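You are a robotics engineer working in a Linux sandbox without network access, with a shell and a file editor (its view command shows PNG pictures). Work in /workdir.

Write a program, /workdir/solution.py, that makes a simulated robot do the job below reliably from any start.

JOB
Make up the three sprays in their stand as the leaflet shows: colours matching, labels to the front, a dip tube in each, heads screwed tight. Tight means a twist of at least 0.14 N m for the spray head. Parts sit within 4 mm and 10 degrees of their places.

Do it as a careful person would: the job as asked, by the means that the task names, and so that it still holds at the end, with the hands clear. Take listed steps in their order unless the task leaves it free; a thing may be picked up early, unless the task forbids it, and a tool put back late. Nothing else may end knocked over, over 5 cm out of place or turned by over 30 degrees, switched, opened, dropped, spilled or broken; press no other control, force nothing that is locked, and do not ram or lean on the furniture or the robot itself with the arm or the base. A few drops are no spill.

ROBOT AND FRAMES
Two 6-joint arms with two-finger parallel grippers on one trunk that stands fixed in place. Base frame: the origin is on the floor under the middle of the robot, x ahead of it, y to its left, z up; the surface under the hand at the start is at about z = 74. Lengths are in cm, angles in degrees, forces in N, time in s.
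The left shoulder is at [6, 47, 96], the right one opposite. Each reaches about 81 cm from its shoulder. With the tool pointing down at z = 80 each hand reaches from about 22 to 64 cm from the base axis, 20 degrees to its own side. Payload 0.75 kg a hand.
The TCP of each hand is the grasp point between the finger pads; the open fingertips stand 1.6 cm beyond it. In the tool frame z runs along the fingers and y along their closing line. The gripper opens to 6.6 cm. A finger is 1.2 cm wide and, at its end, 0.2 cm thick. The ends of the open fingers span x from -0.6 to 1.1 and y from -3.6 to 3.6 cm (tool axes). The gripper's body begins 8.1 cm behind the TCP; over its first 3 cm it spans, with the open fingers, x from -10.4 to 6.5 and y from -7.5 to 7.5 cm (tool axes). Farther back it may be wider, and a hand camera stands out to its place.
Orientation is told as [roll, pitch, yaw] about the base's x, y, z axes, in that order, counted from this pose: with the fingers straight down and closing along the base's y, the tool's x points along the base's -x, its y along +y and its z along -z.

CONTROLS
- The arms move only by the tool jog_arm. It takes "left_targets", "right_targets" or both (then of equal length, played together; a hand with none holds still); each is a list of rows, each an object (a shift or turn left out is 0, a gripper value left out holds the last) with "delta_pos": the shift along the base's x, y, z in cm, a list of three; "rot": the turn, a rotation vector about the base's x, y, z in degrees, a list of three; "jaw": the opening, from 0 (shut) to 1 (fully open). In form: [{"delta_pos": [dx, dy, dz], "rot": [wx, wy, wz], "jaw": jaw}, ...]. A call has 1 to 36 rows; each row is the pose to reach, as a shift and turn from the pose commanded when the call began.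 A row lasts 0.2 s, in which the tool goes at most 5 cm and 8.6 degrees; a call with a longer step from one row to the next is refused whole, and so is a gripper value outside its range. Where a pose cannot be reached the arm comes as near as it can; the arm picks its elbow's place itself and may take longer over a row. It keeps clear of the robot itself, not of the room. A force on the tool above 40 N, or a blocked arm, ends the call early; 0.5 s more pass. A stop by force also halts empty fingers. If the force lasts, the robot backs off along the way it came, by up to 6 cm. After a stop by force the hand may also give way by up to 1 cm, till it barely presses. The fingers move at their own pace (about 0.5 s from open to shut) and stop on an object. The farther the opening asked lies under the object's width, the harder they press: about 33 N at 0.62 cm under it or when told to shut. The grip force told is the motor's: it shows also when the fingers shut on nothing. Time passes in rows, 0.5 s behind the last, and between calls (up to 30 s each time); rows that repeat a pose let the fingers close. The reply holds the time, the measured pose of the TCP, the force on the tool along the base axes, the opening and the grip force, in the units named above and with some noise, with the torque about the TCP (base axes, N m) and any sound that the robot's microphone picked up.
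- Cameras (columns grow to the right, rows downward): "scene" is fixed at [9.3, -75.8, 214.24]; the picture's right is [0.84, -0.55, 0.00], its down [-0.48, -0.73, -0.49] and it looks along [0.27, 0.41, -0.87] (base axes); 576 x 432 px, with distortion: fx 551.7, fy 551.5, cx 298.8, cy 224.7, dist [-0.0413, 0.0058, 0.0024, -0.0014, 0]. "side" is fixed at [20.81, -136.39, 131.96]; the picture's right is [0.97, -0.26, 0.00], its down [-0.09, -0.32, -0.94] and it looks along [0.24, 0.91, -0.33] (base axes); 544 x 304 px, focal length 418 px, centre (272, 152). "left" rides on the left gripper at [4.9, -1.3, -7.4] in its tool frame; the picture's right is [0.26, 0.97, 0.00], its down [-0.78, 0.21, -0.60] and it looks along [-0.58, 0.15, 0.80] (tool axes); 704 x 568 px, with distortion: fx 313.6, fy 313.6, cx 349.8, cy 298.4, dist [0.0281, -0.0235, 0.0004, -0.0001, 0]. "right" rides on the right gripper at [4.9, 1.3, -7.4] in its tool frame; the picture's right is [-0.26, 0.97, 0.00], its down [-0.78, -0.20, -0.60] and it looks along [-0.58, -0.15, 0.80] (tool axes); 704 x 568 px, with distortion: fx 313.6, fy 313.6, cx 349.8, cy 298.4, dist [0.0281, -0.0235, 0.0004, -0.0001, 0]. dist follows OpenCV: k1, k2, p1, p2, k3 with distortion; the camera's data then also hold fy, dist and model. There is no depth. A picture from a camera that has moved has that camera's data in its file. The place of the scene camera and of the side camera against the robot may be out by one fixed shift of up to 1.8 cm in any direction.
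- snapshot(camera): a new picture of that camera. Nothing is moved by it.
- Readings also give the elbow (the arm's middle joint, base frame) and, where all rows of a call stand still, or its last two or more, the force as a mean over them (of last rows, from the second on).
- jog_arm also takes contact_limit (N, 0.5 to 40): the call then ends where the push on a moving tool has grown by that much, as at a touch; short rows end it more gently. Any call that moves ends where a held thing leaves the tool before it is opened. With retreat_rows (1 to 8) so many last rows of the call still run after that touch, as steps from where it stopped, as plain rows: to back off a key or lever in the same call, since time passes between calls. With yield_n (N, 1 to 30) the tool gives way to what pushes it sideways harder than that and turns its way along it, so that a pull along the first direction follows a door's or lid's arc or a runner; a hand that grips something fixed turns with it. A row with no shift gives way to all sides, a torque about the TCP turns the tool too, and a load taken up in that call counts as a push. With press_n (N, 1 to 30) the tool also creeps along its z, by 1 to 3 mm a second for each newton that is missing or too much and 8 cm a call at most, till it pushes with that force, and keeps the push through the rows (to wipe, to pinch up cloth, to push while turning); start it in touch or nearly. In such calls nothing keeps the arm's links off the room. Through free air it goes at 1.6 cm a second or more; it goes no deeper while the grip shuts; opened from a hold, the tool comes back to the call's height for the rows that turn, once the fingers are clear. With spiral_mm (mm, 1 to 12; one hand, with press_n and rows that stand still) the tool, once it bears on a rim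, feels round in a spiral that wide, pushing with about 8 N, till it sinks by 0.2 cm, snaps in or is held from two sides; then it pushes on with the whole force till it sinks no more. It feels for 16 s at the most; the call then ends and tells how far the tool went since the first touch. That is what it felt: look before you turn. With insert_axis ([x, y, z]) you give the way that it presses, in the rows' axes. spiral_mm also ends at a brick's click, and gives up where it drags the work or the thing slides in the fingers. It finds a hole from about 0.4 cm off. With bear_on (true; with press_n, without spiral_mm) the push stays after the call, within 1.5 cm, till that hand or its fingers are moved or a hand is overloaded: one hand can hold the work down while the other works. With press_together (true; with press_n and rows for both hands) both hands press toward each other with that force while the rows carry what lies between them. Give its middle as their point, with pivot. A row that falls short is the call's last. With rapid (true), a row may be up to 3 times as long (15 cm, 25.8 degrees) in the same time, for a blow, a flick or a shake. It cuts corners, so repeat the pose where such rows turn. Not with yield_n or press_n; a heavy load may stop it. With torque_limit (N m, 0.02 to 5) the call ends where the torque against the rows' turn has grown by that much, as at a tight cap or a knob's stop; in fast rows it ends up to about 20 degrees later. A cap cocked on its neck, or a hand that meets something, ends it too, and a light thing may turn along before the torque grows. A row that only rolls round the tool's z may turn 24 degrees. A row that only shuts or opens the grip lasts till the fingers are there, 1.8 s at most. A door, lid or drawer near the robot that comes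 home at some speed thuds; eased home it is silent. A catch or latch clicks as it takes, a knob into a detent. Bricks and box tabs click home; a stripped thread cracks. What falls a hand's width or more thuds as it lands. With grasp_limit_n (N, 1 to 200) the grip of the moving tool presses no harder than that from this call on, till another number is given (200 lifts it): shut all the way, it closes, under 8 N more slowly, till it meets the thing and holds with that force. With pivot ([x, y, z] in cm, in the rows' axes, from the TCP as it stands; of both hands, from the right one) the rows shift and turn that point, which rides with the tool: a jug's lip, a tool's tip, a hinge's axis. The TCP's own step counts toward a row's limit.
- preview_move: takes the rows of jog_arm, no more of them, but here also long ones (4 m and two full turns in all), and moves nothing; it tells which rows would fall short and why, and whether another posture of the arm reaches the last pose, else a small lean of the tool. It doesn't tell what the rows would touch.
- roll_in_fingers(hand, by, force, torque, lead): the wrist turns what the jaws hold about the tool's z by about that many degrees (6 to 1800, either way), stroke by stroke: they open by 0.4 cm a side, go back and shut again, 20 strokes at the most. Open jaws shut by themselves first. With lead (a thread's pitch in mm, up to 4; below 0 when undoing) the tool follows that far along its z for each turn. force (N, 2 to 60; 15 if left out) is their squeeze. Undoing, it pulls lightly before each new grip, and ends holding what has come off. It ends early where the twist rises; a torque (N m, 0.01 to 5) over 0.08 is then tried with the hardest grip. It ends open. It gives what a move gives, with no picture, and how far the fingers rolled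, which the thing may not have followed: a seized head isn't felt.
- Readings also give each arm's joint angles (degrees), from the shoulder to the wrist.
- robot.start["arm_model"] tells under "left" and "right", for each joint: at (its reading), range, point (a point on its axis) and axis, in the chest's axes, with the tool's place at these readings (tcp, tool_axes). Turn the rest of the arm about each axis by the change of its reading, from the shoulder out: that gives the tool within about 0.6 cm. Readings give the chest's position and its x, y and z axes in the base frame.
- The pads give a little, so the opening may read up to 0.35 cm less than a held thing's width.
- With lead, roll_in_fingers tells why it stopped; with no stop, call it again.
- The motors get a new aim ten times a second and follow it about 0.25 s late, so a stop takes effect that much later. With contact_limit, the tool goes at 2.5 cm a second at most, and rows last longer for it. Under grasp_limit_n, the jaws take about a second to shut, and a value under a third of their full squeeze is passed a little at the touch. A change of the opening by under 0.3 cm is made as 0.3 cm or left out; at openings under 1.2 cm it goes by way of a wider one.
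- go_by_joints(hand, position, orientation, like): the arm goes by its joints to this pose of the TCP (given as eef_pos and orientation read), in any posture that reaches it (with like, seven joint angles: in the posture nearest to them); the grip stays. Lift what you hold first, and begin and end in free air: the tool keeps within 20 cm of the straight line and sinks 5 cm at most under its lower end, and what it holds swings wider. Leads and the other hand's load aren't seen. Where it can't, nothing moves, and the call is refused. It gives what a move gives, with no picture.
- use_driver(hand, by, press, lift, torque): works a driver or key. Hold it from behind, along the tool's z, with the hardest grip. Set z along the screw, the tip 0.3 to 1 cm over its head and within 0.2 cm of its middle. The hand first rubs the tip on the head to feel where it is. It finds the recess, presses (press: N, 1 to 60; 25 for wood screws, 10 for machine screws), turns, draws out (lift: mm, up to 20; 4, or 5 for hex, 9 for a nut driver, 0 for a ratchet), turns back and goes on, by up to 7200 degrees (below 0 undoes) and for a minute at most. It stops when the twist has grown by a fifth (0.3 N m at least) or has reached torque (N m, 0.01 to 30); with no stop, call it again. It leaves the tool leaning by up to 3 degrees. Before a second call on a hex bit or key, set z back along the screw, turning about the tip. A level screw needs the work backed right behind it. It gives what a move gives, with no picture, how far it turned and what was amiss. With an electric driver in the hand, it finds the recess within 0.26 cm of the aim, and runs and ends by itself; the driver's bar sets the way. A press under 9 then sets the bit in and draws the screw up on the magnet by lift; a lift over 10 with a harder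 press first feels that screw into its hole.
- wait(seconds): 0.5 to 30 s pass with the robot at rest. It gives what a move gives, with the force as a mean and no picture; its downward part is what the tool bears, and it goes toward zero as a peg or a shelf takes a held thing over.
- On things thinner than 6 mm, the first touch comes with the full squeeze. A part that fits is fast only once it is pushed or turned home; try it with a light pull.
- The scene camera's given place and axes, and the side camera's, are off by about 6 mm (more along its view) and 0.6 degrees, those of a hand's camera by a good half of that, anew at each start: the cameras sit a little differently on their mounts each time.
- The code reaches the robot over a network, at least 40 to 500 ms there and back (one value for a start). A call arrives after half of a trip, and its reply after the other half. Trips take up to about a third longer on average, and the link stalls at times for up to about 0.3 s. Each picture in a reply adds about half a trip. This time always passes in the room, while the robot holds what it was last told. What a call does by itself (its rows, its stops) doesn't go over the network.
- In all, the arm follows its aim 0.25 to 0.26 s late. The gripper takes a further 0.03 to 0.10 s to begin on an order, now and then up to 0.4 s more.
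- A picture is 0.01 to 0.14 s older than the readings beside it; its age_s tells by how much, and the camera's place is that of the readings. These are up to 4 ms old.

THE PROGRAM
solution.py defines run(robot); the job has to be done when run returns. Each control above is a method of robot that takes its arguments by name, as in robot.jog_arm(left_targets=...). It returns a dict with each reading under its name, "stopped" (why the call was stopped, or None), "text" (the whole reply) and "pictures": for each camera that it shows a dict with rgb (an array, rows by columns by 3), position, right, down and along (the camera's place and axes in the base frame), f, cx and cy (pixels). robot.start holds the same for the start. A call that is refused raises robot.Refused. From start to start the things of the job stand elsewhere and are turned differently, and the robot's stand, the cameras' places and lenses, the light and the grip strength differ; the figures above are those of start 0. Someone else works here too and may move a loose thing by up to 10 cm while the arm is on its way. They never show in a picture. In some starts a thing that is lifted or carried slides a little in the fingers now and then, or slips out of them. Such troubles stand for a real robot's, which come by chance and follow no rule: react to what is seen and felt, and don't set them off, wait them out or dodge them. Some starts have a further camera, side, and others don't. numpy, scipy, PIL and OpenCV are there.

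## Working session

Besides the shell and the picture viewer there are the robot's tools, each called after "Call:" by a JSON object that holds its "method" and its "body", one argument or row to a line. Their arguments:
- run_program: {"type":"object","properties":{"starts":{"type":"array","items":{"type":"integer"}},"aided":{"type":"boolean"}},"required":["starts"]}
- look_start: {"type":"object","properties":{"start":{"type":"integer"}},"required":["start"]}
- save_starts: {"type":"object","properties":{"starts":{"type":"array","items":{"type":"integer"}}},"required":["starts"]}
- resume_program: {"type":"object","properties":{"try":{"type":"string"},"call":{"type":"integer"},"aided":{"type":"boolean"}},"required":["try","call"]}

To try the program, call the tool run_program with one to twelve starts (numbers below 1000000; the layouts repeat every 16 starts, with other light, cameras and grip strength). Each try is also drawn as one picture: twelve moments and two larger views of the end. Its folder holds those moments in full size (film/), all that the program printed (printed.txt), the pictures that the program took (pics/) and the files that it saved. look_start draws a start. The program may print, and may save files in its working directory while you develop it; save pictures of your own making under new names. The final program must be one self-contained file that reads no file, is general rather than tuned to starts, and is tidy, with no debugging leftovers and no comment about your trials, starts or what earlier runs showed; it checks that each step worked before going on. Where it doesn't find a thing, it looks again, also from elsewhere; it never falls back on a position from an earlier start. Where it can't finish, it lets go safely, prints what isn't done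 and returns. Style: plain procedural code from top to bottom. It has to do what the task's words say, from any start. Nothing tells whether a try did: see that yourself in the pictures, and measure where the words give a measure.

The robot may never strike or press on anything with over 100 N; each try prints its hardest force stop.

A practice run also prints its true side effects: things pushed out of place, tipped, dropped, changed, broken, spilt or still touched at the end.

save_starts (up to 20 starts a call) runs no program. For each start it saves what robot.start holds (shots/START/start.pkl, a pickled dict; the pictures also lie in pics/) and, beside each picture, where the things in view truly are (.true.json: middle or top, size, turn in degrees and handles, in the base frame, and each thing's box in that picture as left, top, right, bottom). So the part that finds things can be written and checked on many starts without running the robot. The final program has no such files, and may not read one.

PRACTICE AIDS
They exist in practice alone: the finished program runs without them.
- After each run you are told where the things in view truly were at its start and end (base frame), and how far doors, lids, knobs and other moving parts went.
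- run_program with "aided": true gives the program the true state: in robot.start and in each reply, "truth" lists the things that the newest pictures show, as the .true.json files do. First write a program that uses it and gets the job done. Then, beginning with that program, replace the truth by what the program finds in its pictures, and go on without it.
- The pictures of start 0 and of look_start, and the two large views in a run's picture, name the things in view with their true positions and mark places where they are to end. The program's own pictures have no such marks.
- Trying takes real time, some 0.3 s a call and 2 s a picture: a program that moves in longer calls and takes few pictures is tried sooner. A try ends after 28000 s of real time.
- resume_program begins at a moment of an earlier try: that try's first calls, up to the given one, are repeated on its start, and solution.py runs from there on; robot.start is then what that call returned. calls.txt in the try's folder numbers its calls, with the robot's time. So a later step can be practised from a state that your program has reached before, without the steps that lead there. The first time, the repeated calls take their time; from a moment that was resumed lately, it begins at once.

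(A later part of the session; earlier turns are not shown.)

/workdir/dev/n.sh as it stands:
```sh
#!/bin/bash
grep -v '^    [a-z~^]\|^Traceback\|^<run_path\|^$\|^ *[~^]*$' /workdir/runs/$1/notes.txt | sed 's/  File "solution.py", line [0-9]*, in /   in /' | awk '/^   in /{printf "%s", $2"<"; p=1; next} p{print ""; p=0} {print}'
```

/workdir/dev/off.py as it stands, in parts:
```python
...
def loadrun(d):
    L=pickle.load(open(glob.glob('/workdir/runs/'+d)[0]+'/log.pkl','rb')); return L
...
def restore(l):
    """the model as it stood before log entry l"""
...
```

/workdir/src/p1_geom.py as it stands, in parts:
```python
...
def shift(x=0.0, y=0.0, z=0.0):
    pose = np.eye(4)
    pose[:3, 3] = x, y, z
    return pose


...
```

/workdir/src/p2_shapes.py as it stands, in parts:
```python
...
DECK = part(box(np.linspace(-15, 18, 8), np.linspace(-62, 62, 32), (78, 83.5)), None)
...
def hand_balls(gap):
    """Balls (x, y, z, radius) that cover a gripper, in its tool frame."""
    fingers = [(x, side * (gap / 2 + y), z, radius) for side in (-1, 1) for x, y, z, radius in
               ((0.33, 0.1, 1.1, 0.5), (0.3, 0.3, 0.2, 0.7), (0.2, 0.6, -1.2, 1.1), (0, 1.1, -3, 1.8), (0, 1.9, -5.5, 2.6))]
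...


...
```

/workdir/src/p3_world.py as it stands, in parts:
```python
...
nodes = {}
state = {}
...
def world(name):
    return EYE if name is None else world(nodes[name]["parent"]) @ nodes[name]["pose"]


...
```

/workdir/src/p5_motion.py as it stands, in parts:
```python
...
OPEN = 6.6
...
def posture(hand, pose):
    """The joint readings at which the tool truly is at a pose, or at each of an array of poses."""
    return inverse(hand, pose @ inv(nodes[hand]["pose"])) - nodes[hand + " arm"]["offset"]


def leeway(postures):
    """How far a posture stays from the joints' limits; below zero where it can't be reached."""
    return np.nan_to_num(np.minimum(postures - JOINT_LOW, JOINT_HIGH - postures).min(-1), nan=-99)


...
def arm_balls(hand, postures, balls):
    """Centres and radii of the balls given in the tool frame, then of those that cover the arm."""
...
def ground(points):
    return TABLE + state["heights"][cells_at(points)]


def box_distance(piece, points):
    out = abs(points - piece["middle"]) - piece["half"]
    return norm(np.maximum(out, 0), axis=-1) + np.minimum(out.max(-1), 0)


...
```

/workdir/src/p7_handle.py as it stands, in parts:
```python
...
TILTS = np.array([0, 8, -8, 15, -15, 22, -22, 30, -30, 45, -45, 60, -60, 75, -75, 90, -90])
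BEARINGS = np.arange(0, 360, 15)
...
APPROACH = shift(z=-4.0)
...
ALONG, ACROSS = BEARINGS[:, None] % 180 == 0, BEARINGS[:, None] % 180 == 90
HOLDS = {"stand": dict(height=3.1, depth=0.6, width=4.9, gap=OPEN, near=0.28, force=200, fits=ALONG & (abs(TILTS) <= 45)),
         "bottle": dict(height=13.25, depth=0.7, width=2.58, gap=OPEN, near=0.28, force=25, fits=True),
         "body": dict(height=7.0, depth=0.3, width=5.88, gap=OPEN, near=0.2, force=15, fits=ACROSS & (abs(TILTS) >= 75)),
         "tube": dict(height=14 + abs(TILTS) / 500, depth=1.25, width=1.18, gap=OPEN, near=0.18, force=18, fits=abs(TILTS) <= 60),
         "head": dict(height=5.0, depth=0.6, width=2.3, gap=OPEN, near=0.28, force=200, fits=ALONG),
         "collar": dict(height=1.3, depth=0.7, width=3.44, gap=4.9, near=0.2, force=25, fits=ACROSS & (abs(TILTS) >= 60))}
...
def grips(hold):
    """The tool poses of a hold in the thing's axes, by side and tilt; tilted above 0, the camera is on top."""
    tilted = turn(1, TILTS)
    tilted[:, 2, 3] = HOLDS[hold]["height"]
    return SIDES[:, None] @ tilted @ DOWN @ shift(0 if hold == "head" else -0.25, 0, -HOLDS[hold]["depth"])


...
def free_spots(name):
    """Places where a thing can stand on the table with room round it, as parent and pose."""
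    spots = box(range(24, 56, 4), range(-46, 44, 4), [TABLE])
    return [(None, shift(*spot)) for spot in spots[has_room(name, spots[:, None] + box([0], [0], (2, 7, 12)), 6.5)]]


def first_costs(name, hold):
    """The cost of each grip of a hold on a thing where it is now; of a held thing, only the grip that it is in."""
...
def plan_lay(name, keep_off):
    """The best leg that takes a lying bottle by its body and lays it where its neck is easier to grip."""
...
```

```bash
cd /workdir && cat src/p6s_survey.py; cat dev/off.py dev/v.py dev/mock.py
```

```text
# ---------------------------------------------------------------- finding things

SURVEY = {"left": ((40, 44, 109, -90), (28, 36, 107, -20), (34, 26, 109, -65), (33, 15, 109, 0)),
          "right": ((34, -55, 104, 90), (27, -42, 106, 10), (30, -28, 108, 35), (34, -15, 109, 20))}
# The ways in which a thing can rest, over the table top, and how far its tilt and height may differ from them.
RESTS = {"stand": [(EYE, 0.1, 0.03)],
         "bottle": [(shift(z=0.7), 0.7, 0.4), (shift(z=2) @ turn(0, 90), 3, 0.3), (shift(z=3) @ turn(1, 90), 3, 0.3)],
         "head": [(shift(z=2.2), 0.7, 0.15), (shift(z=0.3), 1, 0.4)] + [(shift(z=1.8) @ turn(0, side), 5, 0.4) for side in (95, -95)],
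         "tube": [(shift(z=0.8), 1, 0.1), (shift(z=0.4) @ turn(0, 86), 3, 0.4)]}


def add_thing(name, kind, colour=None):
    parts = shape_of(kind, colour)
    paint = colour or ("grey" if kind == "stand" else "white")
    add_node(name, None, EYE, np.ones(6), kind=kind, colour=colour, paint=paint, parts=parts, balls=shape_balls(parts),
             skin=shape_skin(parts, paint), found=False, tries=0, turned=0.0, way=1, tight=False, undone=False)


def filled(view, polygons, margin):
    mask = np.zeros(view["image"].shape[:2], np.uint8)
    for polygon in polygons:
        cv2.fillConvexPoly(mask, np.int32(np.clip(polygon, -20000, 20000)), 1)
    return cv2.dilate(mask, np.ones((2 * margin + 1,) * 2, np.uint8)) > 0


def evidence(view, paint):
    """For each pixel, from 1 where it shows a thing of this paint that is not yet known, to -1 where it shows the table."""
    like, bare, others = likeness(paint, view["image"]), likeness("table or wood", view["image"]), screens(view)
    if paint == "white":
        like = np.clip(like - 2 * ramp(cv2.blur(like, (61, 61)), 0.15, 0.4), 0, 1)
    if paint == "grey":
        top = cv2.findNonZero(cv2.erode(np.uint8(bare > 0.5), np.ones((9, 9), np.uint8)))
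        like = like * filled(view, [] if top is None else [cv2.convexHull(top)], 4)
    out = like - (1 - like) * (0.25 + 0.75 * bare)
    out[filled(view, [polygon for _, _, polygon in others], 4) & (out < 0)] = 0
    out[filled(view, [polygon for piece, _, polygon in others if paint in (piece["paint"], "white", "grey")], 4)] = 0
    return np.pad(cv2.GaussianBlur(out, (0, 0), 1.5)[1:-1, 1:-1], 1)


def coverage(view, votes, skin, poses):
    """The sum of the votes under a shape, for each of its poses."""
    poses = (inv(world(view["camera"])) @ poses).astype(np.float32)
    points = poses[:, :3, :3] @ np.float32(skin[0].T) + poses[:, :3, 3:]
    depth = np.maximum(points[:, 2], 3)
    areas = np.maximum(-(poses[:, :3, :3] @ np.float32(skin[1].T) * points).sum(1), 0) / depth ** 3
    columns, rows = (np.clip(points[:, k] / depth * view["lens"][k, k] + view["lens"][k, 2] + 0.5, 0, votes.shape[1 - k] - 1).astype(int)
                     for k in (0, 1))
    return (votes[rows, columns] * areas).sum(1) * view["lens"][0, 0] ** 2


def search(view, votes, skin, rest):
    """The place and turn on the table at which a resting shape collects the most votes, or None."""
    chance, camera, count = state["chance"], world(view["camera"]), 1500
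    rows, columns = np.nonzero(votes > 0.5)
    if len(rows) < 25:
        return None
    rest = shift(*-apply(rest, skin[0].mean(0))[:2], TABLE) @ rest
    pixels = chance.choice(np.c_[columns, rows, np.ones(len(rows))], count)
    rays = pixels @ inv(view["lens"]).T @ camera[:3, :3].T
    yaws, anchors = chance.uniform(0, 360, count), apply(rest, chance.choice(skin[0], count))
    hits = camera[:3, 3] + rays * (anchors[:, 2:] - camera[2, 3]) / np.minimum(rays[:, 2:], -0.01)
    guesses = np.c_[(hits - (turn(2, yaws)[:, :3, :3] @ anchors[:, :, None])[:, :, 0])[:, :2], yaws]
    for spread in (1.2, 0.7, 0.4, 0.2, 0):
        guesses = guesses[(abs(guesses[:, :2] - (41, -10)) < (22, 66)).all(1)]
        if not len(guesses):
            return None
        poses = turn(2, guesses[:, 2]) @ rest
        poses[:, :2, 3] += guesses[:, :2]
        scores = coverage(view, votes, skin, poses)
        guesses = np.repeat(guesses[np.argsort(-scores)[:15]], 20, 0)
        guesses += chance.normal(size=guesses.shape) * spread * (1, 1, 15) * (np.arange(len(guesses)) % 20 > 0)[:, None]
    return poses[scores.argmax()] if scores.max() > 20 else None


def support(name, views, reach=36):
    """Track a thing through views. Returns by how many its outline points found outnumber those missed."""
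    balance = 0
    for view in views:
        take_reading(view["reading"])
        result = track(view, name, reach)
        if result:
            balance += result["good"] * (result["surprise"] < 6) - result["missed"]
    return balance


def seats(name):
    """The places that a thing is made for and that are free, as the parent and the pose in it."""
    kind, colour = nodes[name]["kind"], nodes[name]["colour"]
    if kind == "bottle" and "stand" in things():
        return [("stand", shift((COLOURS.index(colour) - 1) * PITCH, 0, POCKET_FLOOR))]
    standing = [bottle for bottle in things("bottle") if nodes[bottle]["parent"] == "stand"]
    if kind == "tube":
        return [(bottle, TUBE_SEAT) for bottle in standing if family(bottle) == [bottle]]
    return [(bottle, shift(z=HEAD_LOOSE)) for bottle in standing if kind == "head" and nodes[bottle]["colour"] == colour]


def find(name, views):
    """Search views for a thing, and keep the guess that all of them bear out best."""
    nodes[name].update(found=False, front=0)
    before, guesses, best = remember(), [], (25, None)
    for view in views:
        take_reading(view["reading"])
        votes, memory = evidence(view, nodes[name]["paint"]), remember()
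        for rest, tilt, height in RESTS[nodes[name]["kind"]]:
            pose = search(view, votes, nodes[name]["skin"], rest)
            if pose is not None:
                reset_node(name, None, pose, np.zeros(6))
                unsettle(name, shift(*middle(name)), (tilt, tilt, 15, 3, 3, height))
                nodes[name]["found"] = True
                guesses.append((support(name, [view], 9), view, remember()))
                recall(memory)
    guesses = sorted((guess for guess in guesses if guess[0] > 0), key=lambda guess: -guess[0])[:5]
    for parent, pose in seats(name):
        for yaw in range(0, 360, 30) if nodes[name]["kind"] == "head" else [0]:
            reset_node(name, parent, pose @ turn(2, yaw), (1, 1, 10, 0.15, 0.15, 0.3 if nodes[name]["kind"] == "head" else 0.05))
            nodes[name]["found"] = True
            guesses.append((0, {"hand": "right"}, remember()))
    for balance, first, memory in guesses:
        recall(memory)
        balance += support(name, sorted((view for view in views if view is not first), key=lambda view: view["hand"] != first["hand"]))
        balance *= 1.5 if nodes[name]["parent"] else 1
        if balance > best[0]:
            best = balance, remember()
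    recall(best[1] or before)


def chart(views):
    """Map where the table is bare, and how high boards and the leaflet stand on it."""
    bare, low, white = np.zeros((3, len(CELLS)), bool)
    for view in views:
        take_reading(view["reading"])
        pixels, shown = locate(view, CELLS)
        image, hidden = cv2.blur(view["image"], (3, 3)), filled(view, [polygon for _, _, polygon in screens(view)], 2)
        shown[shown] = ~hidden[tuple(np.int32(pixels[shown, ::-1].T))]
        for cells, paint in ((bare, "table"), (low, "table or wood"), (white, "white")):
            cells[shown] |= likeness(paint, sample(image, pixels[shown])) > 0.8
    bare, low, white = (cells.reshape(CHART_SIZE) for cells in (bare, low, white))
    bare, low = ndimage.binary_opening(bare, np.ones((2, 2))), ndimage.binary_opening(low, np.ones((3, 3)))
    within = (CELLS[:, 0] > 45).reshape(CHART_SIZE) & (low.sum(0) > 8)
    leaflet = ndimage.binary_opening(ndimage.binary_closing(white & within, np.ones((5, 5))) & ~low, np.ones((4, 4)))
    heights = ndimage.maximum_filter(np.minimum(2.2 * np.cumsum(leaflet, 0), 28), 3)
    for board in patches(ndimage.binary_opening(low & ~bare, np.ones((2, 2)))):
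        heights = np.maximum(heights, 0.8 * board)
    free = next(patches(bare), bare) & (heights == 0)
    state.update(heights=heights, free=ndimage.distance_transform_edt(np.pad(free, 1))[1:-1, 1:-1] - 0.5)


def patches(cells):
    """The large connected patches of cells, the largest first, each filled out to its convex hull."""
    labels = ndimage.label(cells)[0]
    sizes = np.bincount(labels.ravel())[1:]
    for label in np.argsort(-sizes)[:(sizes > 25).sum()] + 1:
        hull = cv2.convexHull(cv2.findNonZero(np.uint8(labels == label)))
        yield cv2.fillConvexPoly(np.zeros(CHART_SIZE, np.uint8), hull, 1) > 0


def take_stock(views):
    """Find the things that are not known, or that the views show to be no longer where they were."""
    reading, names = state["reading"], [name for kind in KINDS for name in nodes if nodes[name].get("kind") == kind]
    for name in names:
        if name in things() and nodes[name]["parent"] not in HANDS:
            memory = remember()
            loosen(name, 2, 0.3)
            if support(name, views) < (-30 if nodes[name]["parent"] else -5):
                recall(memory)
                nodes[name]["found"] = False
    for name in names:
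        if not nodes[name]["found"]:
            find(name, views)
            if nodes[name]["front"] < 0:
                flip(name)
    chart(views)
    take_reading(reading)


def survey():
    """Look over the table with both hands; from somewhat other places each time."""
    views = []
    for hand in HANDS:
        park(OTHER[hand])
        for place in SURVEY[hand]:
            *place, yaw = place + state["chance"].uniform(-1, 1, 4) * (3, 5, 1, 20) * ramp(state["surveys"], 0, 3)
            pose = shift(*place) @ turn(2, yaw) @ DOWN
            q = posture(hand, pose)
            if leeway(q) > 0 and clearance(hand, q, np.vstack([hand_balls(OPEN)] + carried(hand))) > 1.5 and route(hand, q):
                travel(hand, pose)
                views.append(photograph(hand))
    state["surveys"] += 1
    take_stock(views)


"""offline loading of the solution's parts"""
import sys,glob,pickle,os
sys.path.insert(0,'/workdir/dev')
from lm import mont
for f in sorted(glob.glob('/workdir/src/p*.py'))+['/workdir/dev/aid.py']: exec(compile(open(f).read(),f,'exec'),globals())
class Fake:
    n=0
    class Refused(Exception): pass
    def __init__(s,start): s.start=start
def loadrun(d):
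    L=pickle.load(open(glob.glob('/workdir/runs/'+d)[0]+'/log.pkl','rb')); return L
def pic(l):
    p=dict(l['pic'])
    if 'jpg' in p: p['rgb']=np.ascontiguousarray(cv2.imdecode(p['jpg'],1)[...,::-1])
    return p
def beginlog(L):
    st=dict(L[0]['read']); st['pictures']={}
    base=L[0]['read']
    for h in HANDS:
        l=[l for l in L if l['cam']==h][0]; p=dict(l['pic'])
        Q=lambda r: np.array(r[h+'_joint angles'])[[0,1,3,4,5,6]]
        C=forward(h,Q(base))@inv(forward(h,Q(l['read'])))@camera_pose(p)
        p.update(position=C[:3,3],right=C[:3,0],down=C[:3,1],along=C[:3,2]); st['pictures'][h]=p
    begin(Fake(st))
_SH={}
def restore(l):
    """the model as it stood before log entry l"""
    M=l['model']; nodes.clear(); nodes.update({n:dict(d) for n,d in M['nodes'].items()}); state.update(M.get('more',{}))
    state.update(robot=Fake(None),cov=M['cov'].copy(),slack=dict(M['slack']),chance=np.random.default_rng(0),truth=l.get('truth'))
    if 'read' in l: state['reading']=l['read']
    for n,d in nodes.items():
        if 'kind' in d:
            k=d['kind'],d['colour']
            for q,v in dict(tries=0,turned=0.,way=1,tight=False,undone=False).items(): d.setdefault(q,v)
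            if k not in _SH: p=shape_of(*k); _SH[k]=p,shape_balls(p),shape_skin(p,d['paint'])
            d['parts'],d['balls'],d['skin']=_SH[k]
def drawfits(view,fs,sc=1,gain=1.2,polys=()):
    im=cv2.resize((255*np.clip(view['image']/255.,0,1)**(1/gain)).astype(np.uint8),None,fx=sc,fy=sc,interpolation=cv2.INTER_CUBIC)
    for p in polys: cv2.polylines(im,[np.int32((p+.5)*sc)],True,(0,255,255))
    for f in fs:
        if f is None: continue
        for p,g in zip(f['marks']['pixel'],f['hits']):
            p=(p+.5)*sc-.5; cv2.circle(im,(int(round(p[0])),int(round(p[1]))),1,(255,255,0) if g else (255,0,0),-1)
    return im
def cropfit(view,f,sc=2,w=400,h=400,fs=None):
    S=f['marks']['pixel']; c=((S.max(0)+S.min(0))/2).astype(int); im=np.pad(drawfits(view,fs or [f],sc),((h,h),(w,w),(0,0)))
    return im[sc*c[1]+h//2:sc*c[1]+h*3//2,sc*c[0]+w//2:sc*c[0]+w*3//2][::-1,::-1]
def addall():
    add_thing('stand','stand')
    for k,c in enumerate(COLOURS): add_thing(c+' bottle','bottle',c); add_thing(c+' head','head',c); add_thing('dip tube %d'%(k+1),'tube')
"""python3 dev/v.py run idx[:name] ...  -> m.png with fits"""
exec(open('/workdir/dev/off.py').read())
def redo(L,i):
    l=L[i]; restore(l); v=make_view(l['cam'],pic(l)); return v,{n:follow_up(v,n) for k in KINDS for n in things(k)}
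if sys.argv[0].endswith('v.py'):
    ims=[]; L=None
    for a in sys.argv[1:]:
        if 'start' in a: L=loadrun(a); continue
        i,*n=a.split(':'); v,F=redo(L,int(i))
        print(i,L[int(i)]['tag'],{k:(f['count'],round(f['share'],2),round(f['surprise'],1)) for k,f in F.items() if f})
        if n:
            n=[k for k in F if ''.join(w[0] for w in k.split())==n[0] or k[-1]==n[0]][0]; ims.append(cropfit(v,F[n],2,640,560,list(F.values())))
        else: ims.append(drawfits(v,F.values())[4:564,32:672][::-1,::-1])
    while len(ims)%2 and len(ims)>1: ims.append(ims[0]*0)
    cv2.imwrite('/workdir/m.png',(np.vstack([np.hstack(ims[k:k+2]) for k in range(0,len(ims),2)]))[...,::-1])
exec(open('/workdir/dev/off.py').read())
def setq(h,q):
    r=dict(state['reading']); r[h+'_joint angles']=[q[0],q[1],0,*q[2:]]; take_reading(r)
def jog(hand,postures,pace=4.,gap=None,touch=False,**o):
    P_=[joints(hand),*postures]; state['reading']=dict(state['reading']); state['reading']['time_s']+=.8+.2*sum(sweep(a,b) for a,b in zip(P_,P_[1:]))/pace/1.5
    if gap: state['reading'][hand+'_finger_gap']=gap
    if 'torque_limit' in o:
        n=held(hand); r0=wrist_room(hand,joints(hand))
        for q in postures:
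            setq(hand,q)
            if nodes[n]['way']>0 and nodes[n]['turned']-wrist_room(hand,q)+r0>=735: return 'torque'
    setq(hand,postures[-1])
def set_fingers(hand,gap,force=200):
    state['reading']=dict(state['reading']); state['reading']['time_s']+=2
    if gap==0:
        n=sys._getframe(1).f_locals['name']; gap=HOLDS[nodes[n]['hold']]['width']
    state['reading'][hand+'_finger_gap']=gap
def look(h):
    state['reading']=dict(state['reading']); state['reading']['time_s']+=1.2; state['looks']+=1
    for n in things():
        if 'front' in nodes[n] and sys._getframe(1).f_code.co_name=='read_front': nodes[n]['front']+=1
    return {n:dict(sound=True,missed=0) for n in things()}
def note(*a):
    if a[0] in('carry','pull','TROUBLE'): print('  t%.0f'%state['reading']['time_s'],*a)
if sys.argv[0].endswith('mock.py'):
  for k in map(int,sys.argv[1:]):
    restore(pickle.load(open('/workdir/dev/w_%d.pkl'%k,'rb'))); state['looks']=0; state['surveys']=1; t0=time.time()
    print('== layout',k,'stand',world('stand')[:2,3],'%.0f'%heading(world('stand')[:3,0]),'over %.1f'%overreach(*stand_place()))
    try:
        for i in range(60):
            if not next_step(): break
    except Trouble as e: print('  TROUBLE',e); print(traceback.format_exc(limit=-4))
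    print('  done t%.0f looks %d cpu %.0f over %.1f'%(state['reading']['time_s'],state['looks'],time.time()-t0,overreach(*stand_place())))
```

View /workdir/runs/017_start53/film.png

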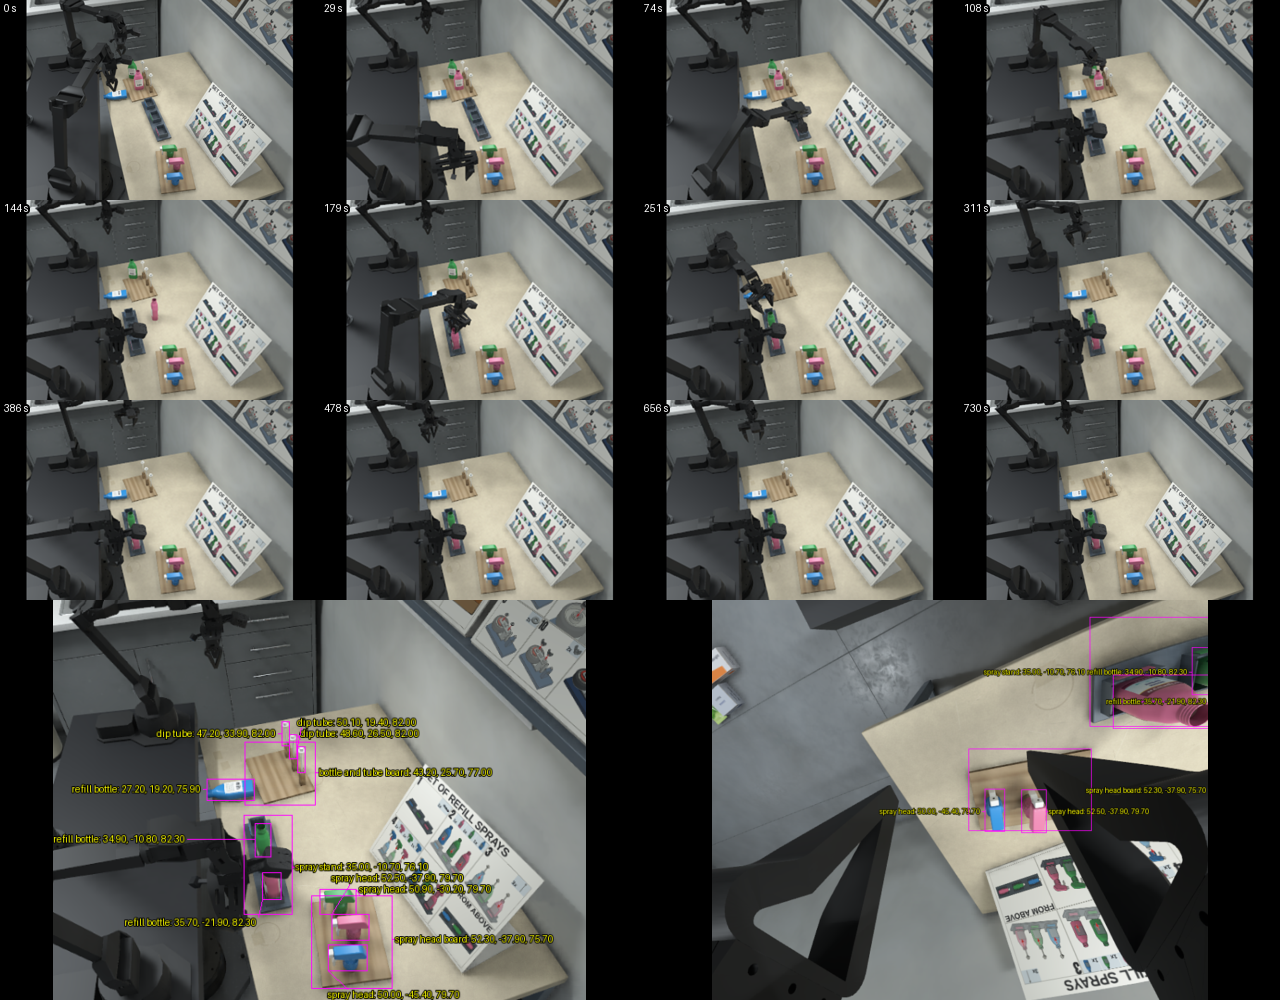

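```bash
cd /workdir && cat > dev/t1.py <<'E'
exec(open('/workdir/dev/off.py').read())
L=loadrun('017_start53')
for i in (39,48,-1):
    restore(L[i if i>0 else -2]); n='blue bottle'
    print(world(n), nodes[n]['front'])
    for hold in('bottle','body'):
        f=first_costs(n,hold); print(hold,f.min(),np.isfinite(f).sum(), [ (h,BEARINGS[s],TILTS[t],round(f[h,s,t],1)) for h,s,t in zip(*np.nonzero(np.isfinite(f)))][:10])
    print(plan_lay(n,())[0], len(free_spots(n)))
im=np.hstack([np.clip(state['free']*12,0,255),np.clip(state['heights']*60,0,255)]).astype(np.uint8)
cv2.imwrite('m.png',cv2.resize(im[::-1,::-1],None,fx=4,fy=4,interpolation=0))
E
python3 dev/t1.py
```

```text
[[ 0.    0.   -1.   33.6 ]
 [-1.   -0.03 -0.   19.24]
 [-0.03  1.    0.   75.91]
 [ 0.    0.    0.    1.  ]] 4.378470827467733
bottle inf 0 []
body inf 0 []
inf 31
[[ 0.    0.   -1.   33.64]
 [-1.   -0.04 -0.   19.29]
 [-0.04  1.    0.   75.92]
 [ 0.    0.    0.    1.  ]] 7.897750251566703
bottle inf 0 []
body inf 0 []
inf 32
[[ 0.   -0.   -1.   33.69]
 [-1.   -0.05 -0.   19.27]
 [-0.05  1.   -0.   75.92]
 [ 0.    0.    0.    1.  ]] 40.9990582640189
bottle inf 0 []
body inf 0 []
inf 31
```

View /workdir/m.png

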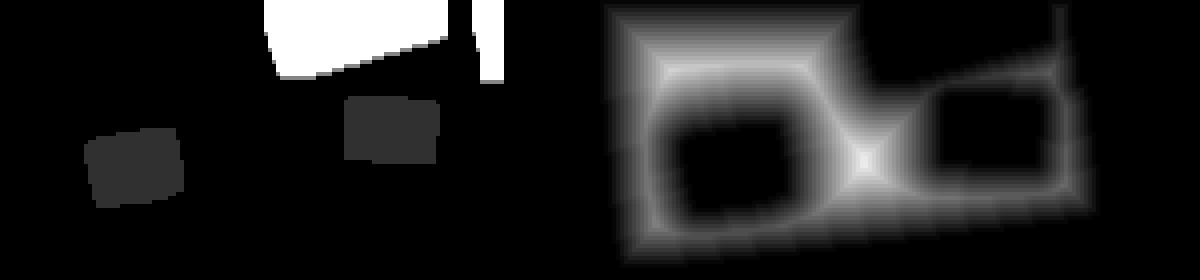

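```bash
cd /workdir && cat src/p2_shapes.py; cat > dev/t1.py <<'E'
exec(open('/workdir/dev/off.py').read())
L=loadrun('017_start53')
restore(L[48]); n='blue bottle'
G=grips('body'); m=HOLDS['body']['fits']
for s,t in zip(*np.nonzero(ACROSS&(abs(TILTS)>=60))):
    tool=world(n)@G[s,t]
    if tool[2,2]>0: continue
    q=posture('left',np.array([tool,tool@APPROACH,shift(z=4.5)@tool]))
    c,r=arm_balls('left',np.nan_to_num(q),hand_balls(OPEN))
    d=box_distance(DECK,c)-r
    print(BEARINGS[s],TILTS[t],leeway(q),'deck',d.min(1),d.argmin(1),'rest',(c[...,2]-ground(c)-r).min(1), c[0,d[0].argmin()],r[d[0].argmin()], len(r))
print(DECK['middle'],DECK['half'])
E
python3 dev/t1.py
```

```text
# ---------------------------------------------------------------- shapes
# A shape is a list of convex parts, each with the paint that its outline is recognised by.

KINDS = ("stand", "bottle", "head", "tube")
COLOURS = ("blue", "green", "pink")
PITCH = 11.2
POCKET_FLOOR, POCKET_TOP = 1.2, 4.2
BOTTLE_HEIGHT, TUBE_FLANGE = 14.2, 13.25
TUBE_SEAT = shift(z=BOTTLE_HEIGHT - TUBE_FLANGE)
HEAD_LOOSE, HEAD_TIGHT, THREAD = 13.4, 12.6, 720.0


def part(points, paint, labelled=False):
    points = np.asarray(points, float)
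    low, high = points.min(0), points.max(0)
    return {"points": points, "paint": paint, "labelled": labelled, "middle": (low + high) / 2, "half": (high - low) / 2,
            "planes": np.unique(ConvexHull(points).equations.round(5), axis=0)}


def box(xs, ys, zs):
    return np.array(list(itertools.product(xs, ys, zs)), float)


def lathe(*sections, count=32):
    """Points round the z axis; a section is (z, radius) or (z, x radius, y radius, squareness)."""
    angles = np.arange(count) * 2 * np.pi / count
    circle = np.c_[np.cos(angles), np.sin(angles)]
    rings = []
    for z, *size in sections:
        rx, ry, power = size if len(size) == 3 else (size[0], size[0], 2)
        rings.append(np.c_[np.sign(circle) * abs(circle) ** (2 / power) * (rx, ry), np.full(count, z)])
    return np.vstack(rings)


def slab(profile, half_width, radius):
    """An outline in the x-z plane, drawn out along y, with rounded edges."""
    corners = np.array(profile, float)
    sides = np.roll(corners, -1, 0) - corners
    normals = np.c_[sides[:, 1], -sides[:, 0]] / norm(sides, axis=1)[:, None]
    mitres = normals + np.roll(normals, 1, 0)
    core = corners - radius * mitres / (mitres * normals).sum(1)[:, None]
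    ball = np.delete(box(*[(-1, 0, 1)] * 3), 13, 0)
    ball *= radius / norm(ball, axis=1)[:, None]
    return np.vstack([ball + (x, y, z) for x, z in core for y in (radius - half_width, half_width - radius)])


def stand_shape():
    """x runs from the blue pocket to the pink one; the front, with the colour patches, faces -y."""
    parts = [part(box(np.linspace(-15.8, 15.8, 17), (-4, 4), (0.2, 1.05)), "grey")]
    for x, colour in zip((-PITCH, 0, PITCH), COLOURS):
        walls = np.vstack([box((-3.7, 3.7), (-2.55, 2.55), [POCKET_FLOOR]), box((-3.44, 3.44), (-2.34, 2.34), [4.15])])
        parts.append(part(walls + (x, 0, 0), "grey"))
        parts.append(part(box((x - 2.59, x + 2.59), (-2.58, -2.49), (1.87, 3.44)), colour))
    return parts


def bottle_shape(colour):
    """The origin is under the middle of the foot; the front label faces -y."""
    body = lathe((0, 2.68, 1.63, 3), (0.17, 2.94, 1.89, 3), (8.26, 2.94, 1.89, 3), (9.28, 2.67, 1.9, 2.8),
                 (11.12, 2.01, 1.79, 2.3), (12.25, 1.37))
    return [part(body, colour, True), part(lathe((12.15, 1.29), (BOTTLE_HEIGHT, 1.29)), colour)]


def tube_shape():
    return [part(lathe((TUBE_FLANGE, 1.19), (13.41, 1.19)), "white"), part(lathe((13.41, 0.59), (14.4, 0.59), count=20), "white"),
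            part(lathe((5.4, 0.26), (TUBE_FLANGE, 0.26), count=12), "white"), part(lathe((0, 0.26), (5.4, 0.26), count=12), "white")]


def head_shape(colour):
    """The origin is under the middle of the collar; the nozzle points along -x."""
    profile = [(3.7, 3.47), (2.56, 6.13), (1.75, 6.63), (-3.95, 7.0), (-3.93, 4.93), (-1.19, 3.97)]
    return [part(lathe((0, 1.72), (2.8, 1.72), (3.3, 1.26)), colour), part(lathe((3.2, 1.16), (4.4, 1.16), count=24), colour),
            part(slab(profile, 1.15, 0.36), colour),
            part(slab([(-3.9, 5.22), (-3.9, 6.72), (-5.17, 6.72), (-5.17, 5.22)], 0.74, 0.2), "white"),
            part(box((-3.9, -2.4), (-0.65, 0.65), (0.5, 4.8)), None)]


FINGER = [part([(0.83, 0, 1.5), (-0.16, 0, 1.5), (0.83, 0.16, 1.5), (-0.16, 0.16, 1.5),
                (-2.02, 0.49, -4), (1.8, 1.91, -3), (-2.02, 1.99, -4), (1.8, 0.49, -3)], "black"),
          part(lathe((0.8, 2.05), (3.8, 2.05), count=12)[:, [0, 2, 1]] + (0.9, 0, -5.55), None),
          part(np.vstack([box([0.9], (0.8, 3.8), [-5.5]), box([-3.4], (0.7, 4.5), [-7]), box([-2], (0.5, 2), [-4])]), None)]
PALM = part(np.vstack([box((-10.4, 6.5), (-7.5, 7.5), (-8.1, -11)), box((-5, 5), (-5, 5), [-24])]), None)
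DECK = part(box(np.linspace(-15, 18, 8), np.linspace(-62, 62, 32), (78, 83.5)), None)


def finger_shape(gap):
    return [{"paint": piece["paint"], "points": (piece["points"] + (0, gap / 2, 0)) * (1, side, 1),
             "planes": (piece["planes"] - np.outer(piece["planes"][:, 1], (0, 0, 0, gap / 2))) * (1, side, 1, 1)}
            for side in (-1, 1) for piece in FINGER]


def shape_of(kind, colour=None):
    if kind == "stand":
        return stand_shape()
    if kind == "tube":
        return tube_shape()
    return bottle_shape(colour) if kind == "bottle" else head_shape(colour)


def hand_balls(gap):
    """Balls (x, y, z, radius) that cover a gripper, in its tool frame."""
    fingers = [(x, side * (gap / 2 + y), z, radius) for side in (-1, 1) for x, y, z, radius in
               ((0.33, 0.1, 1.1, 0.5), (0.3, 0.3, 0.2, 0.7), (0.2, 0.6, -1.2, 1.1), (0, 1.1, -3, 1.8), (0, 1.9, -5.5, 2.6))]
    body = [(x, y, -9.6, 2.3) for x in (-9, -6, -3, 0, 2.5, 5) for y in (-6, -3, 0, 3, 6) if x > -7 or abs(y) < 4]
    return np.array(fingers + body + [(4.9, 0, -7.4, 2.3), (-7, 0, -12.5, 3), (0, 0, -13, 5), (0, 0, -17, 4), (0, 0, -20, 4)])


def shape_balls(parts):
    """Small balls that fill the parts' bounding boxes."""
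    balls = []
    for piece in parts:
        radius = min(0.8, piece["half"].min())
        spans = [np.linspace(-h, h, 1 + math.ceil(h - 0.2)) if h > 0.2 else [0] for h in piece["half"] - radius]
        balls += [(*(piece["middle"] + point), radius) for point in box(*spans)]
    return np.array(balls)


def shape_skin(parts, paint, count=150):
    """Points spread over the parts of one paint, and normals as long as the area that each stands for."""
    hulls = [ConvexHull(piece["points"]) for piece in parts if piece["paint"] == paint]
    corners = np.vstack([hull.points[hull.simplices] for hull in hulls])
    normals = np.vstack([hull.equations[:, :3] for hull in hulls])
    areas = np.cumsum(norm(np.cross(corners[:, 1] - corners[:, 0], corners[:, 2] - corners[:, 0]), axis=1) / 2)
    chosen = np.searchsorted(areas, (np.arange(count) + 0.5) / count * areas[-1])
    shares = np.random.default_rng(0).dirichlet((1, 1, 1), count)
    return (corners[chosen] * shares[:, :, None]).sum(1), normals[chosen] * areas[-1] / count


90 60 [12.35 16.8  16.72] deck [-2.75 -2.07 -0.82] [37 38 38] rest [0.57 4.03 5.07] [17.55 25.   82.33] 2.3 54
90 75 [ 8.94 15.28 16.23] deck [-0.69  0.45  1.52] [33 38 38] rest [0.51 4.37 5.01] [19.52 12.94 84.04] 2.3 54
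90 90 [17.11 23.98 24.74] deck [1.69 3.43 3.8 ] [38 38 38] rest [0.5 4.5 5. ] [21.99 18.97 83.62] 2.3 54
270 -60 [12.36 16.77 16.67] deck [-4.28 -2.57 -1.54] [10 12 12] rest [0.65 4.11 5.15] [13.67 22.07 79.98] 2.3 54
270 -75 [ 8.71 15.07 16.  ] deck [-2.82  1.04  1.68] [12 12 12] rest [0.55 4.41 5.05] [15.16 15.96 82.98] 2.3 54
270 -90 [16.78 23.7  24.47] deck [-0.09  3.91  4.41] [12 12 12] rest [0.5 4.5 5. ] [17.41 15.87 85.71] 2.3 54
[ 1.5   0.   80.75] [16.5  62.    2.75]
```

```bash
cd /workdir && for s in 48 51 54 59; do echo "=== $s"; dev/n.sh 017_start$s | grep -B14 -A12 TROUBLE | cut -c1-220; done
```

```text
=== 48
c27 t36 pull right 0 7 [ 45.3  -13.15] to [ 38.97 -11.43] yaw -58 cost 5.3 left 0.0 tilt 22
   #8 c30 r aim<grasp<pull<draw_stand_closer: s(380 0.80 1.7)
   #9 c34 r aim<grasp<pull<draw_stand_closer: s(329 0.81 1.8)
   #10 c39 r aim<grasp<pull<draw_stand_closer: s(325 0.87 3.4)
c41 t66 pulled [-1.48  1.53  0.  ] [14.8, 4.1, -7.2] 5.04 None
c42 t68 pulled [0.19 0.08 0.  ] [-2.7, -17.4, -4.7] 5.02 None
   #11 c48 r pull<draw_stand_closer: s(251 0.82 1.5) gh(66 0.97 0.3) ph(17 1.00 0.3)
c48 t74 carry pink bottle left bottle to None [48. -2.] cost 8.1 tilt 22
   #12 c52 l aim<grasp<pick: s(125 0.98 0.7) bb(141 0.62 0.7) gb(60 0.70 0.4) pb(51 0.94 0.4) dt1(41 0.76 0.4) dt2(17 0.00 0.0)
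   #13 c55 l aim<grasp<pick: s(136 0.98 0.6) bb(134 0.66 0.4) gb(57 0.72 0.3) pb(48 0.96 0.3) dt1(63 0.84 0.4) dt2(26 0.00 0.0) dt3(13 0.56 0.2)
   #14 c60 l aim<grasp<pick: s(114 0.98 1.0) bb(164 0.62 0.8) gb(46 0.50 0.2) pb(92 1.00 0.6) dt1(48 0.80 0.3) dt2(17 0.52 0.2)
   #15 c64 l aim<grasp<pick: s(113 0.99 0.4) bb(165 0.64 0.8) gb(45 0.53 0.3) pb(86 0.97 0.6) dt1(57 0.82 0.2) dt2(21 0.17 0.1)
   #16 c68 l pick: s(136 0.99 0.6) bb(122 0.67 0.5) gb(65 0.80 0.5) pb(41 0.95 1.2) dt1(87 0.95 0.5) dt2(46 0.54 0.5) dt3(28 0.63 0.4)
c68 t102 TROUBLE no clear way for the left hand
work<next_step<carry<place<lower<travel<
c94 t139 carry pink bottle left bottle to None [48.  2.] cost 9.6 tilt 15
   #25 c98 l lower<place: s(186 0.95 0.9) bb(65 0.77 0.6) gb(32 1.00 0.3) pb(38 0.97 0.4) dt2(40 0.75 0.5) dt3(74 0.97 0.8)
   #26 c100 l aim<lower<place: s(186 0.95 0.5) bb(66 0.77 0.4) gb(33 1.00 0.2) pb(38 0.97 0.1) dt2(38 0.71 0.4) dt3(76 0.95 0.3)
   #27 c103 l aim<lower<place: s(178 0.99 0.8) bb(63 0.79 0.7) gb(41 1.00 0.1) pb(38 0.95 0.1) dt2(41 0.66 0.2) dt3(67 0.98 0.5)
   #28 c107 l lower<place: s(187 0.94 0.6) bb(69 0.83 0.3) gb(23 1.00 0.3) pb(39 0.95 0.1) dt2(26 0.92 0.3) dt3(86 0.93 0.9)
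c107 t159 lowered pink bottle [-0.16  0.07 -0.54 -0.14 -0.11 -0.65]
        true [48.2, 2.5, 81.5] y-53.0 t5 z[74.2, 88.9] | est-true [-0.35 -0.47 -1.05] y7.5 t0.2
   #29 c112 l place: s(156 0.98 0.5) bb(95 0.81 0.9) gb(57 1.00 0.5) pb(68 1.00 2.4) dt1(32 0.88 0.3) dt2(54 0.89 1.2) dt3(57 0.98 0.7)
c112 t163 placed pink bottle [-0.37  0.26 -5.74 -0.88  0.4  -0.01]
        true [48.0, 3.1, 81.1] y-54.0 t0 z[74.0, 88.2] | est-true [-0.28 -0.19 -0.01] y3.3 t0.5
c112 t163 carry pink bottle right bottle to stand [11.2  0. ] cost 4.6 tilt 22
=== 51
   #21 c85 r aim<grasp<pick: s(43 0.56 0.1) pb(73 1.00 0.7)
   #22 c89 r pick: s(37 0.62 0.5) bb(14 1.00 0.3) gb(35 0.97 1.1) pb(55 0.85 1.4)
   #23 c92 r lower<place: s(55 0.78 1.7) pb(55 0.91 0.5) gh(35 1.00 1.0)
   #24 c94 r aim<lower<place: s(57 0.79 0.1) pb(54 0.93 0.3) gh(35 1.00 0.2)
   #25 c97 r aim<lower<place: s(94 0.82 1.2) pb(52 0.94 0.2)
   #26 c100 r aim<lower<place: s(99 0.84 1.0) pb(50 0.98 0.1)
   #27 c105 r lower<place: s(121 0.83 0.4) pb(49 0.96 0.8)
c105 t168 lowered pink bottle [-0.07  0.45  0.7  -0.26  0.14 -0.12]
        true [32.7, -21.9, 82.3] y-92.0 t1 z[75.2, 89.5] | est-true [ 0.42  0.12 -0.12] y0.8 t0.4
   #28 c110 r place: s(204 0.74 0.7) pb(37 0.97 0.3)
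c110 t174 placed pink bottle [ 0.05 -0.03  0.09 -0.06 -0.   -0.  ]
        true [32.6, -22.0, 82.3] y-92.0 t0 z[75.2, 89.4] | est-true [0.34 0.08 0.01] y0.3 t0.2
c110 t174 carry green bottle left body to None [30. 35.] cost 23.4 tilt 90
   #29 c114 l aim<grasp<pick: bb(34 0.62 0.2) gb(223 0.00 0.0)
c114 t182 TROUBLE the green bottle is not where it was
work<next_step<carry<pick<grasp<aim<
c141 t221 carry green bottle left body to None [30. 35.] cost 23.0 tilt 90
   #38 c145 l aim<grasp<pick: gb(230 0.93 1.3) dt1(19 0.59 0.5)
   #39 c150 l aim<grasp<pick: gb(210 0.94 1.0) dt1(41 0.63 0.4)
   #40 c155 l aim<grasp<pick: gb(224 0.94 0.5) dt1(29 0.65 0.3)
   #41 c160 l aim<grasp<pick: gb(211 0.95 0.5) dt1(39 0.63 0.1)
   #42 c168 l aim<grasp<pick: gb(270 0.81 0.6)
   #43 c172 l pick: gb(269 0.71 1.4)
   #44 c175 l lower<place: gb(268 0.65 0.2)
   #45 c177 l aim<lower<place: gb(269 0.65 0.2)
   #46 c181 l lower<place: gb(278 0.66 3.3)
c181 t271 lowered green bottle [-2.02 -0.35  0.45 -0.05 -0.16  0.08]
=== 54
        true [29.2, -20.9, 91.3] y-105.0 t0 z[87.8, 94.8] | est-true [-0.21 -0.03  0.06] y0.7 t0.2
c544 t781 carry green head right head to green bottle [0. 0.] cost 0.0 tilt 0
   #140 c547 r aim<grasp<pick: s(32 1.00 0.6) pb(12 1.00 0.4) bh(44 0.66 0.1) gh(150 1.00 0.7)
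   #141 c550 r aim<grasp<pick: s(37 0.81 0.3) pb(13 1.00 0.6) gh(191 0.95 1.0)
   #142 c554 r pick: bh(47 0.68 0.4) gh(181 0.78 1.1)
   #143 c557 r lower<place: s(100 0.80 0.3) gh(152 0.83 0.6) ph(24 0.91 0.4)
   #144 c560 r aim<lower<place: s(100 0.80 0.2) gh(142 0.86 0.1) ph(25 0.91 0.2)
   #145 c562 l aim<lower<place: s(100 0.76 0.2) bb(81 0.91 0.6) gb(35 0.97 0.4) pb(16 0.94 0.3) bh(16 0.94 0.0) gh(58 0.77 0.4) ph(26 1.00 0.3) dt1(31 0.76 0.5) dt2(13 0.56 0.3)
   #146 c565 r aim<lower<place: s(94 0.84 0.1) gh(142 0.86 0.2) ph(25 0.91 0.4)
   #147 c567 l aim<lower<place: s(101 0.76 0.3) bb(82 0.90 0.3) gb(35 0.97 0.2) pb(16 0.94 0.2) bh(18 0.83 0.0) gh(52 0.81 0.3) ph(29 0.93 0.2) dt1(31 0.73 0.3)
   #148 c571 r lower<place: s(104 0.86 0.1) gh(145 0.85 0.5)
   #149 c573 l lower<place: s(100 0.73 0.5) bb(84 0.89 0.2) gb(30 1.00 0.1) pb(15 0.93 0.2) bh(18 0.83 0.1) gh(50 0.77 0.5) ph(27 0.96 0.1) dt1(31 0.73 0.2)
c573 t816 lowered green head [ 0.29  1.   -0.28 -0.45  0.19  0.69]
        true [31.3, -9.7, 92.9] y-97.0 t1 z[89.3, 96.4] | est-true [-0.27  0.04 -0.12] y0.5 t1.1
c574 t817 TROUBLE the green head did not go into its seat
work<next_step<carry<place<lower<
c602 t859 carry green head right head to green bottle [0. 0.] cost 0.0 tilt 0
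   #158 c605 r lower<place: s(94 0.86 0.4) gh(150 0.82 0.3) ph(23 0.90 0.2)
   #159 c608 r aim<lower<place: s(100 0.81 0.2) gh(150 0.82 0.2) ph(23 0.90 0.2)
   #160 c610 l aim<lower<place: s(116 0.72 0.7) bb(83 0.90 0.4) gb(37 0.92 0.3) pb(15 0.93 0.3) bh(14 0.93 0.1) gh(59 0.75 0.7) ph(26 0.92 0.4) dt1(29 0.79 0.2) dt2(14 0.53 0.3)
   #161 c615 r aim<lower<place: s(101 0.80 1.5) gh(150 0.83 0.3) ph(24 0.83 0.7)
   #162 c617 l aim<lower<place: s(116 0.72 0.4) bb(82 0.91 0.2) gb(37 0.95 0.2) pb(15 0.93 0.1) bh(15 0.93 0.1) gh(50 0.84 0.6) ph(29 0.90 0.3) dt1(29 0.82 0.1)
   #163 c621 r lower<place: s(108 0.81 0.5) gh(143 0.83 0.6)
   #164 c623 l lower<place: s(118 0.73 0.4) bb(82 0.91 0.2) gb(28 0.96 0.2) pb(14 0.93 0.1) bh(15 0.93 0.0) gh(47 0.82 0.4) ph(24 0.96 0.1) dt1(29 0.82 0.2)
c623 t881 lowered green head [ 0.21  0.61 -0.24 -0.11  0.01  0.03]
        true [31.1, -9.9, 92.1] y-98.0 t0 z[88.6, 95.7] | est-true [-0.23  0.01  0.03] y1.2 t0.6
c625 t891 stroke green head 180 z 88.47 0.03 None
=== 59
   #146 c589 r aim<lower<place: s(90 0.87 0.8) bh(51 0.95 0.8) gh(57 0.96 0.6) ph(144 0.84 0.3)
   #147 c591 l aim<lower<place: s(106 0.90 0.4) pb(38 1.00 0.3) bh(13 0.46 0.2) gh(24 1.00 0.3) ph(66 0.65 0.7)
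   #148 c595 r lower<place: s(95 0.85 0.1) bh(30 1.00 0.1) gh(84 0.94 0.2) ph(143 0.77 0.4)
   #149 c597 l lower<place: s(106 0.88 0.3) pb(27 1.00 1.0) bh(5 1.00 0.2) gh(13 1.00 0.2) ph(61 0.67 0.5)
c597 t931 lowered pink head [-0.29 -0.42 -0.01  0.08 -0.11  0.05]
        true [32.7, -0.9, 92.1] y82.0 t0 z[88.6, 95.6] | est-true [0.71 0.7  0.06] y0.7 t0.8
c599 t937 stroke pink head 4 z 88.67 0.05 None
   #150 c605 r aim<grasp<tighten: s(83 0.92 2.8) ph(123 0.97 2.0)
   #151 c608 r aim<grasp<tighten: s(80 0.79 0.5) ph(121 0.92 1.2)
   #152 c613 r aim<grasp<tighten: s(64 0.97 1.4) ph(175 0.91 1.3)
c615 t964 stroke pink head 181 z 88.45 0.03 None
   #153 c621 r aim<grasp<tighten: s(84 0.92 1.7) ph(115 1.00 1.0)
   #154 c626 r aim<grasp<tighten: s(91 0.95 1.4) ph(156 0.97 0.8)
c628 t989 stroke pink head 362 z 88.18 0.04 None
c630 t991 TROUBLE the way is out of the right arm's reach
next_step<tighten<twist<release<slide<follow<
   #163 c661 l aim<grasp<tighten: s(87 0.76 0.2) ph(131 0.92 1.8)
   #164 c665 l aim<grasp<tighten: s(91 0.74 0.7) ph(197 0.73 1.1)
c668 t1060 stroke pink head 661 z 88.15 0.02 None
   #165 c674 l aim<grasp<tighten: s(144 0.94 0.7) ph(108 1.00 1.3)
   #166 c679 l aim<grasp<tighten: s(154 0.96 0.9) pb(14 0.93 0.7) ph(155 0.85 1.1)
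   #167 c684 l aim<grasp<tighten: s(157 0.97 0.8) pb(16 0.88 0.7) ph(164 0.73 0.8)
c686 t1085 stroke pink head 675 z 87.98 0.01 None
c687 t1091 stroke pink head 759 z 88.07 1.57 None
   #168 c692 l twist<tighten: s(129 0.79 1.2) bh(44 0.94 1.4) gh(75 0.97 0.3) ph(105 1.00 2.7)
c692 t1096 placed pink head [-0.24  1.06  2.13 -0.05 -0.06  0.13] True False False
        true [33.7, -1.3, 91.3] y72.0 t0 z[87.8, 94.8] | est-true [0.64 0.69 0.19] y1.2 t1.1
```

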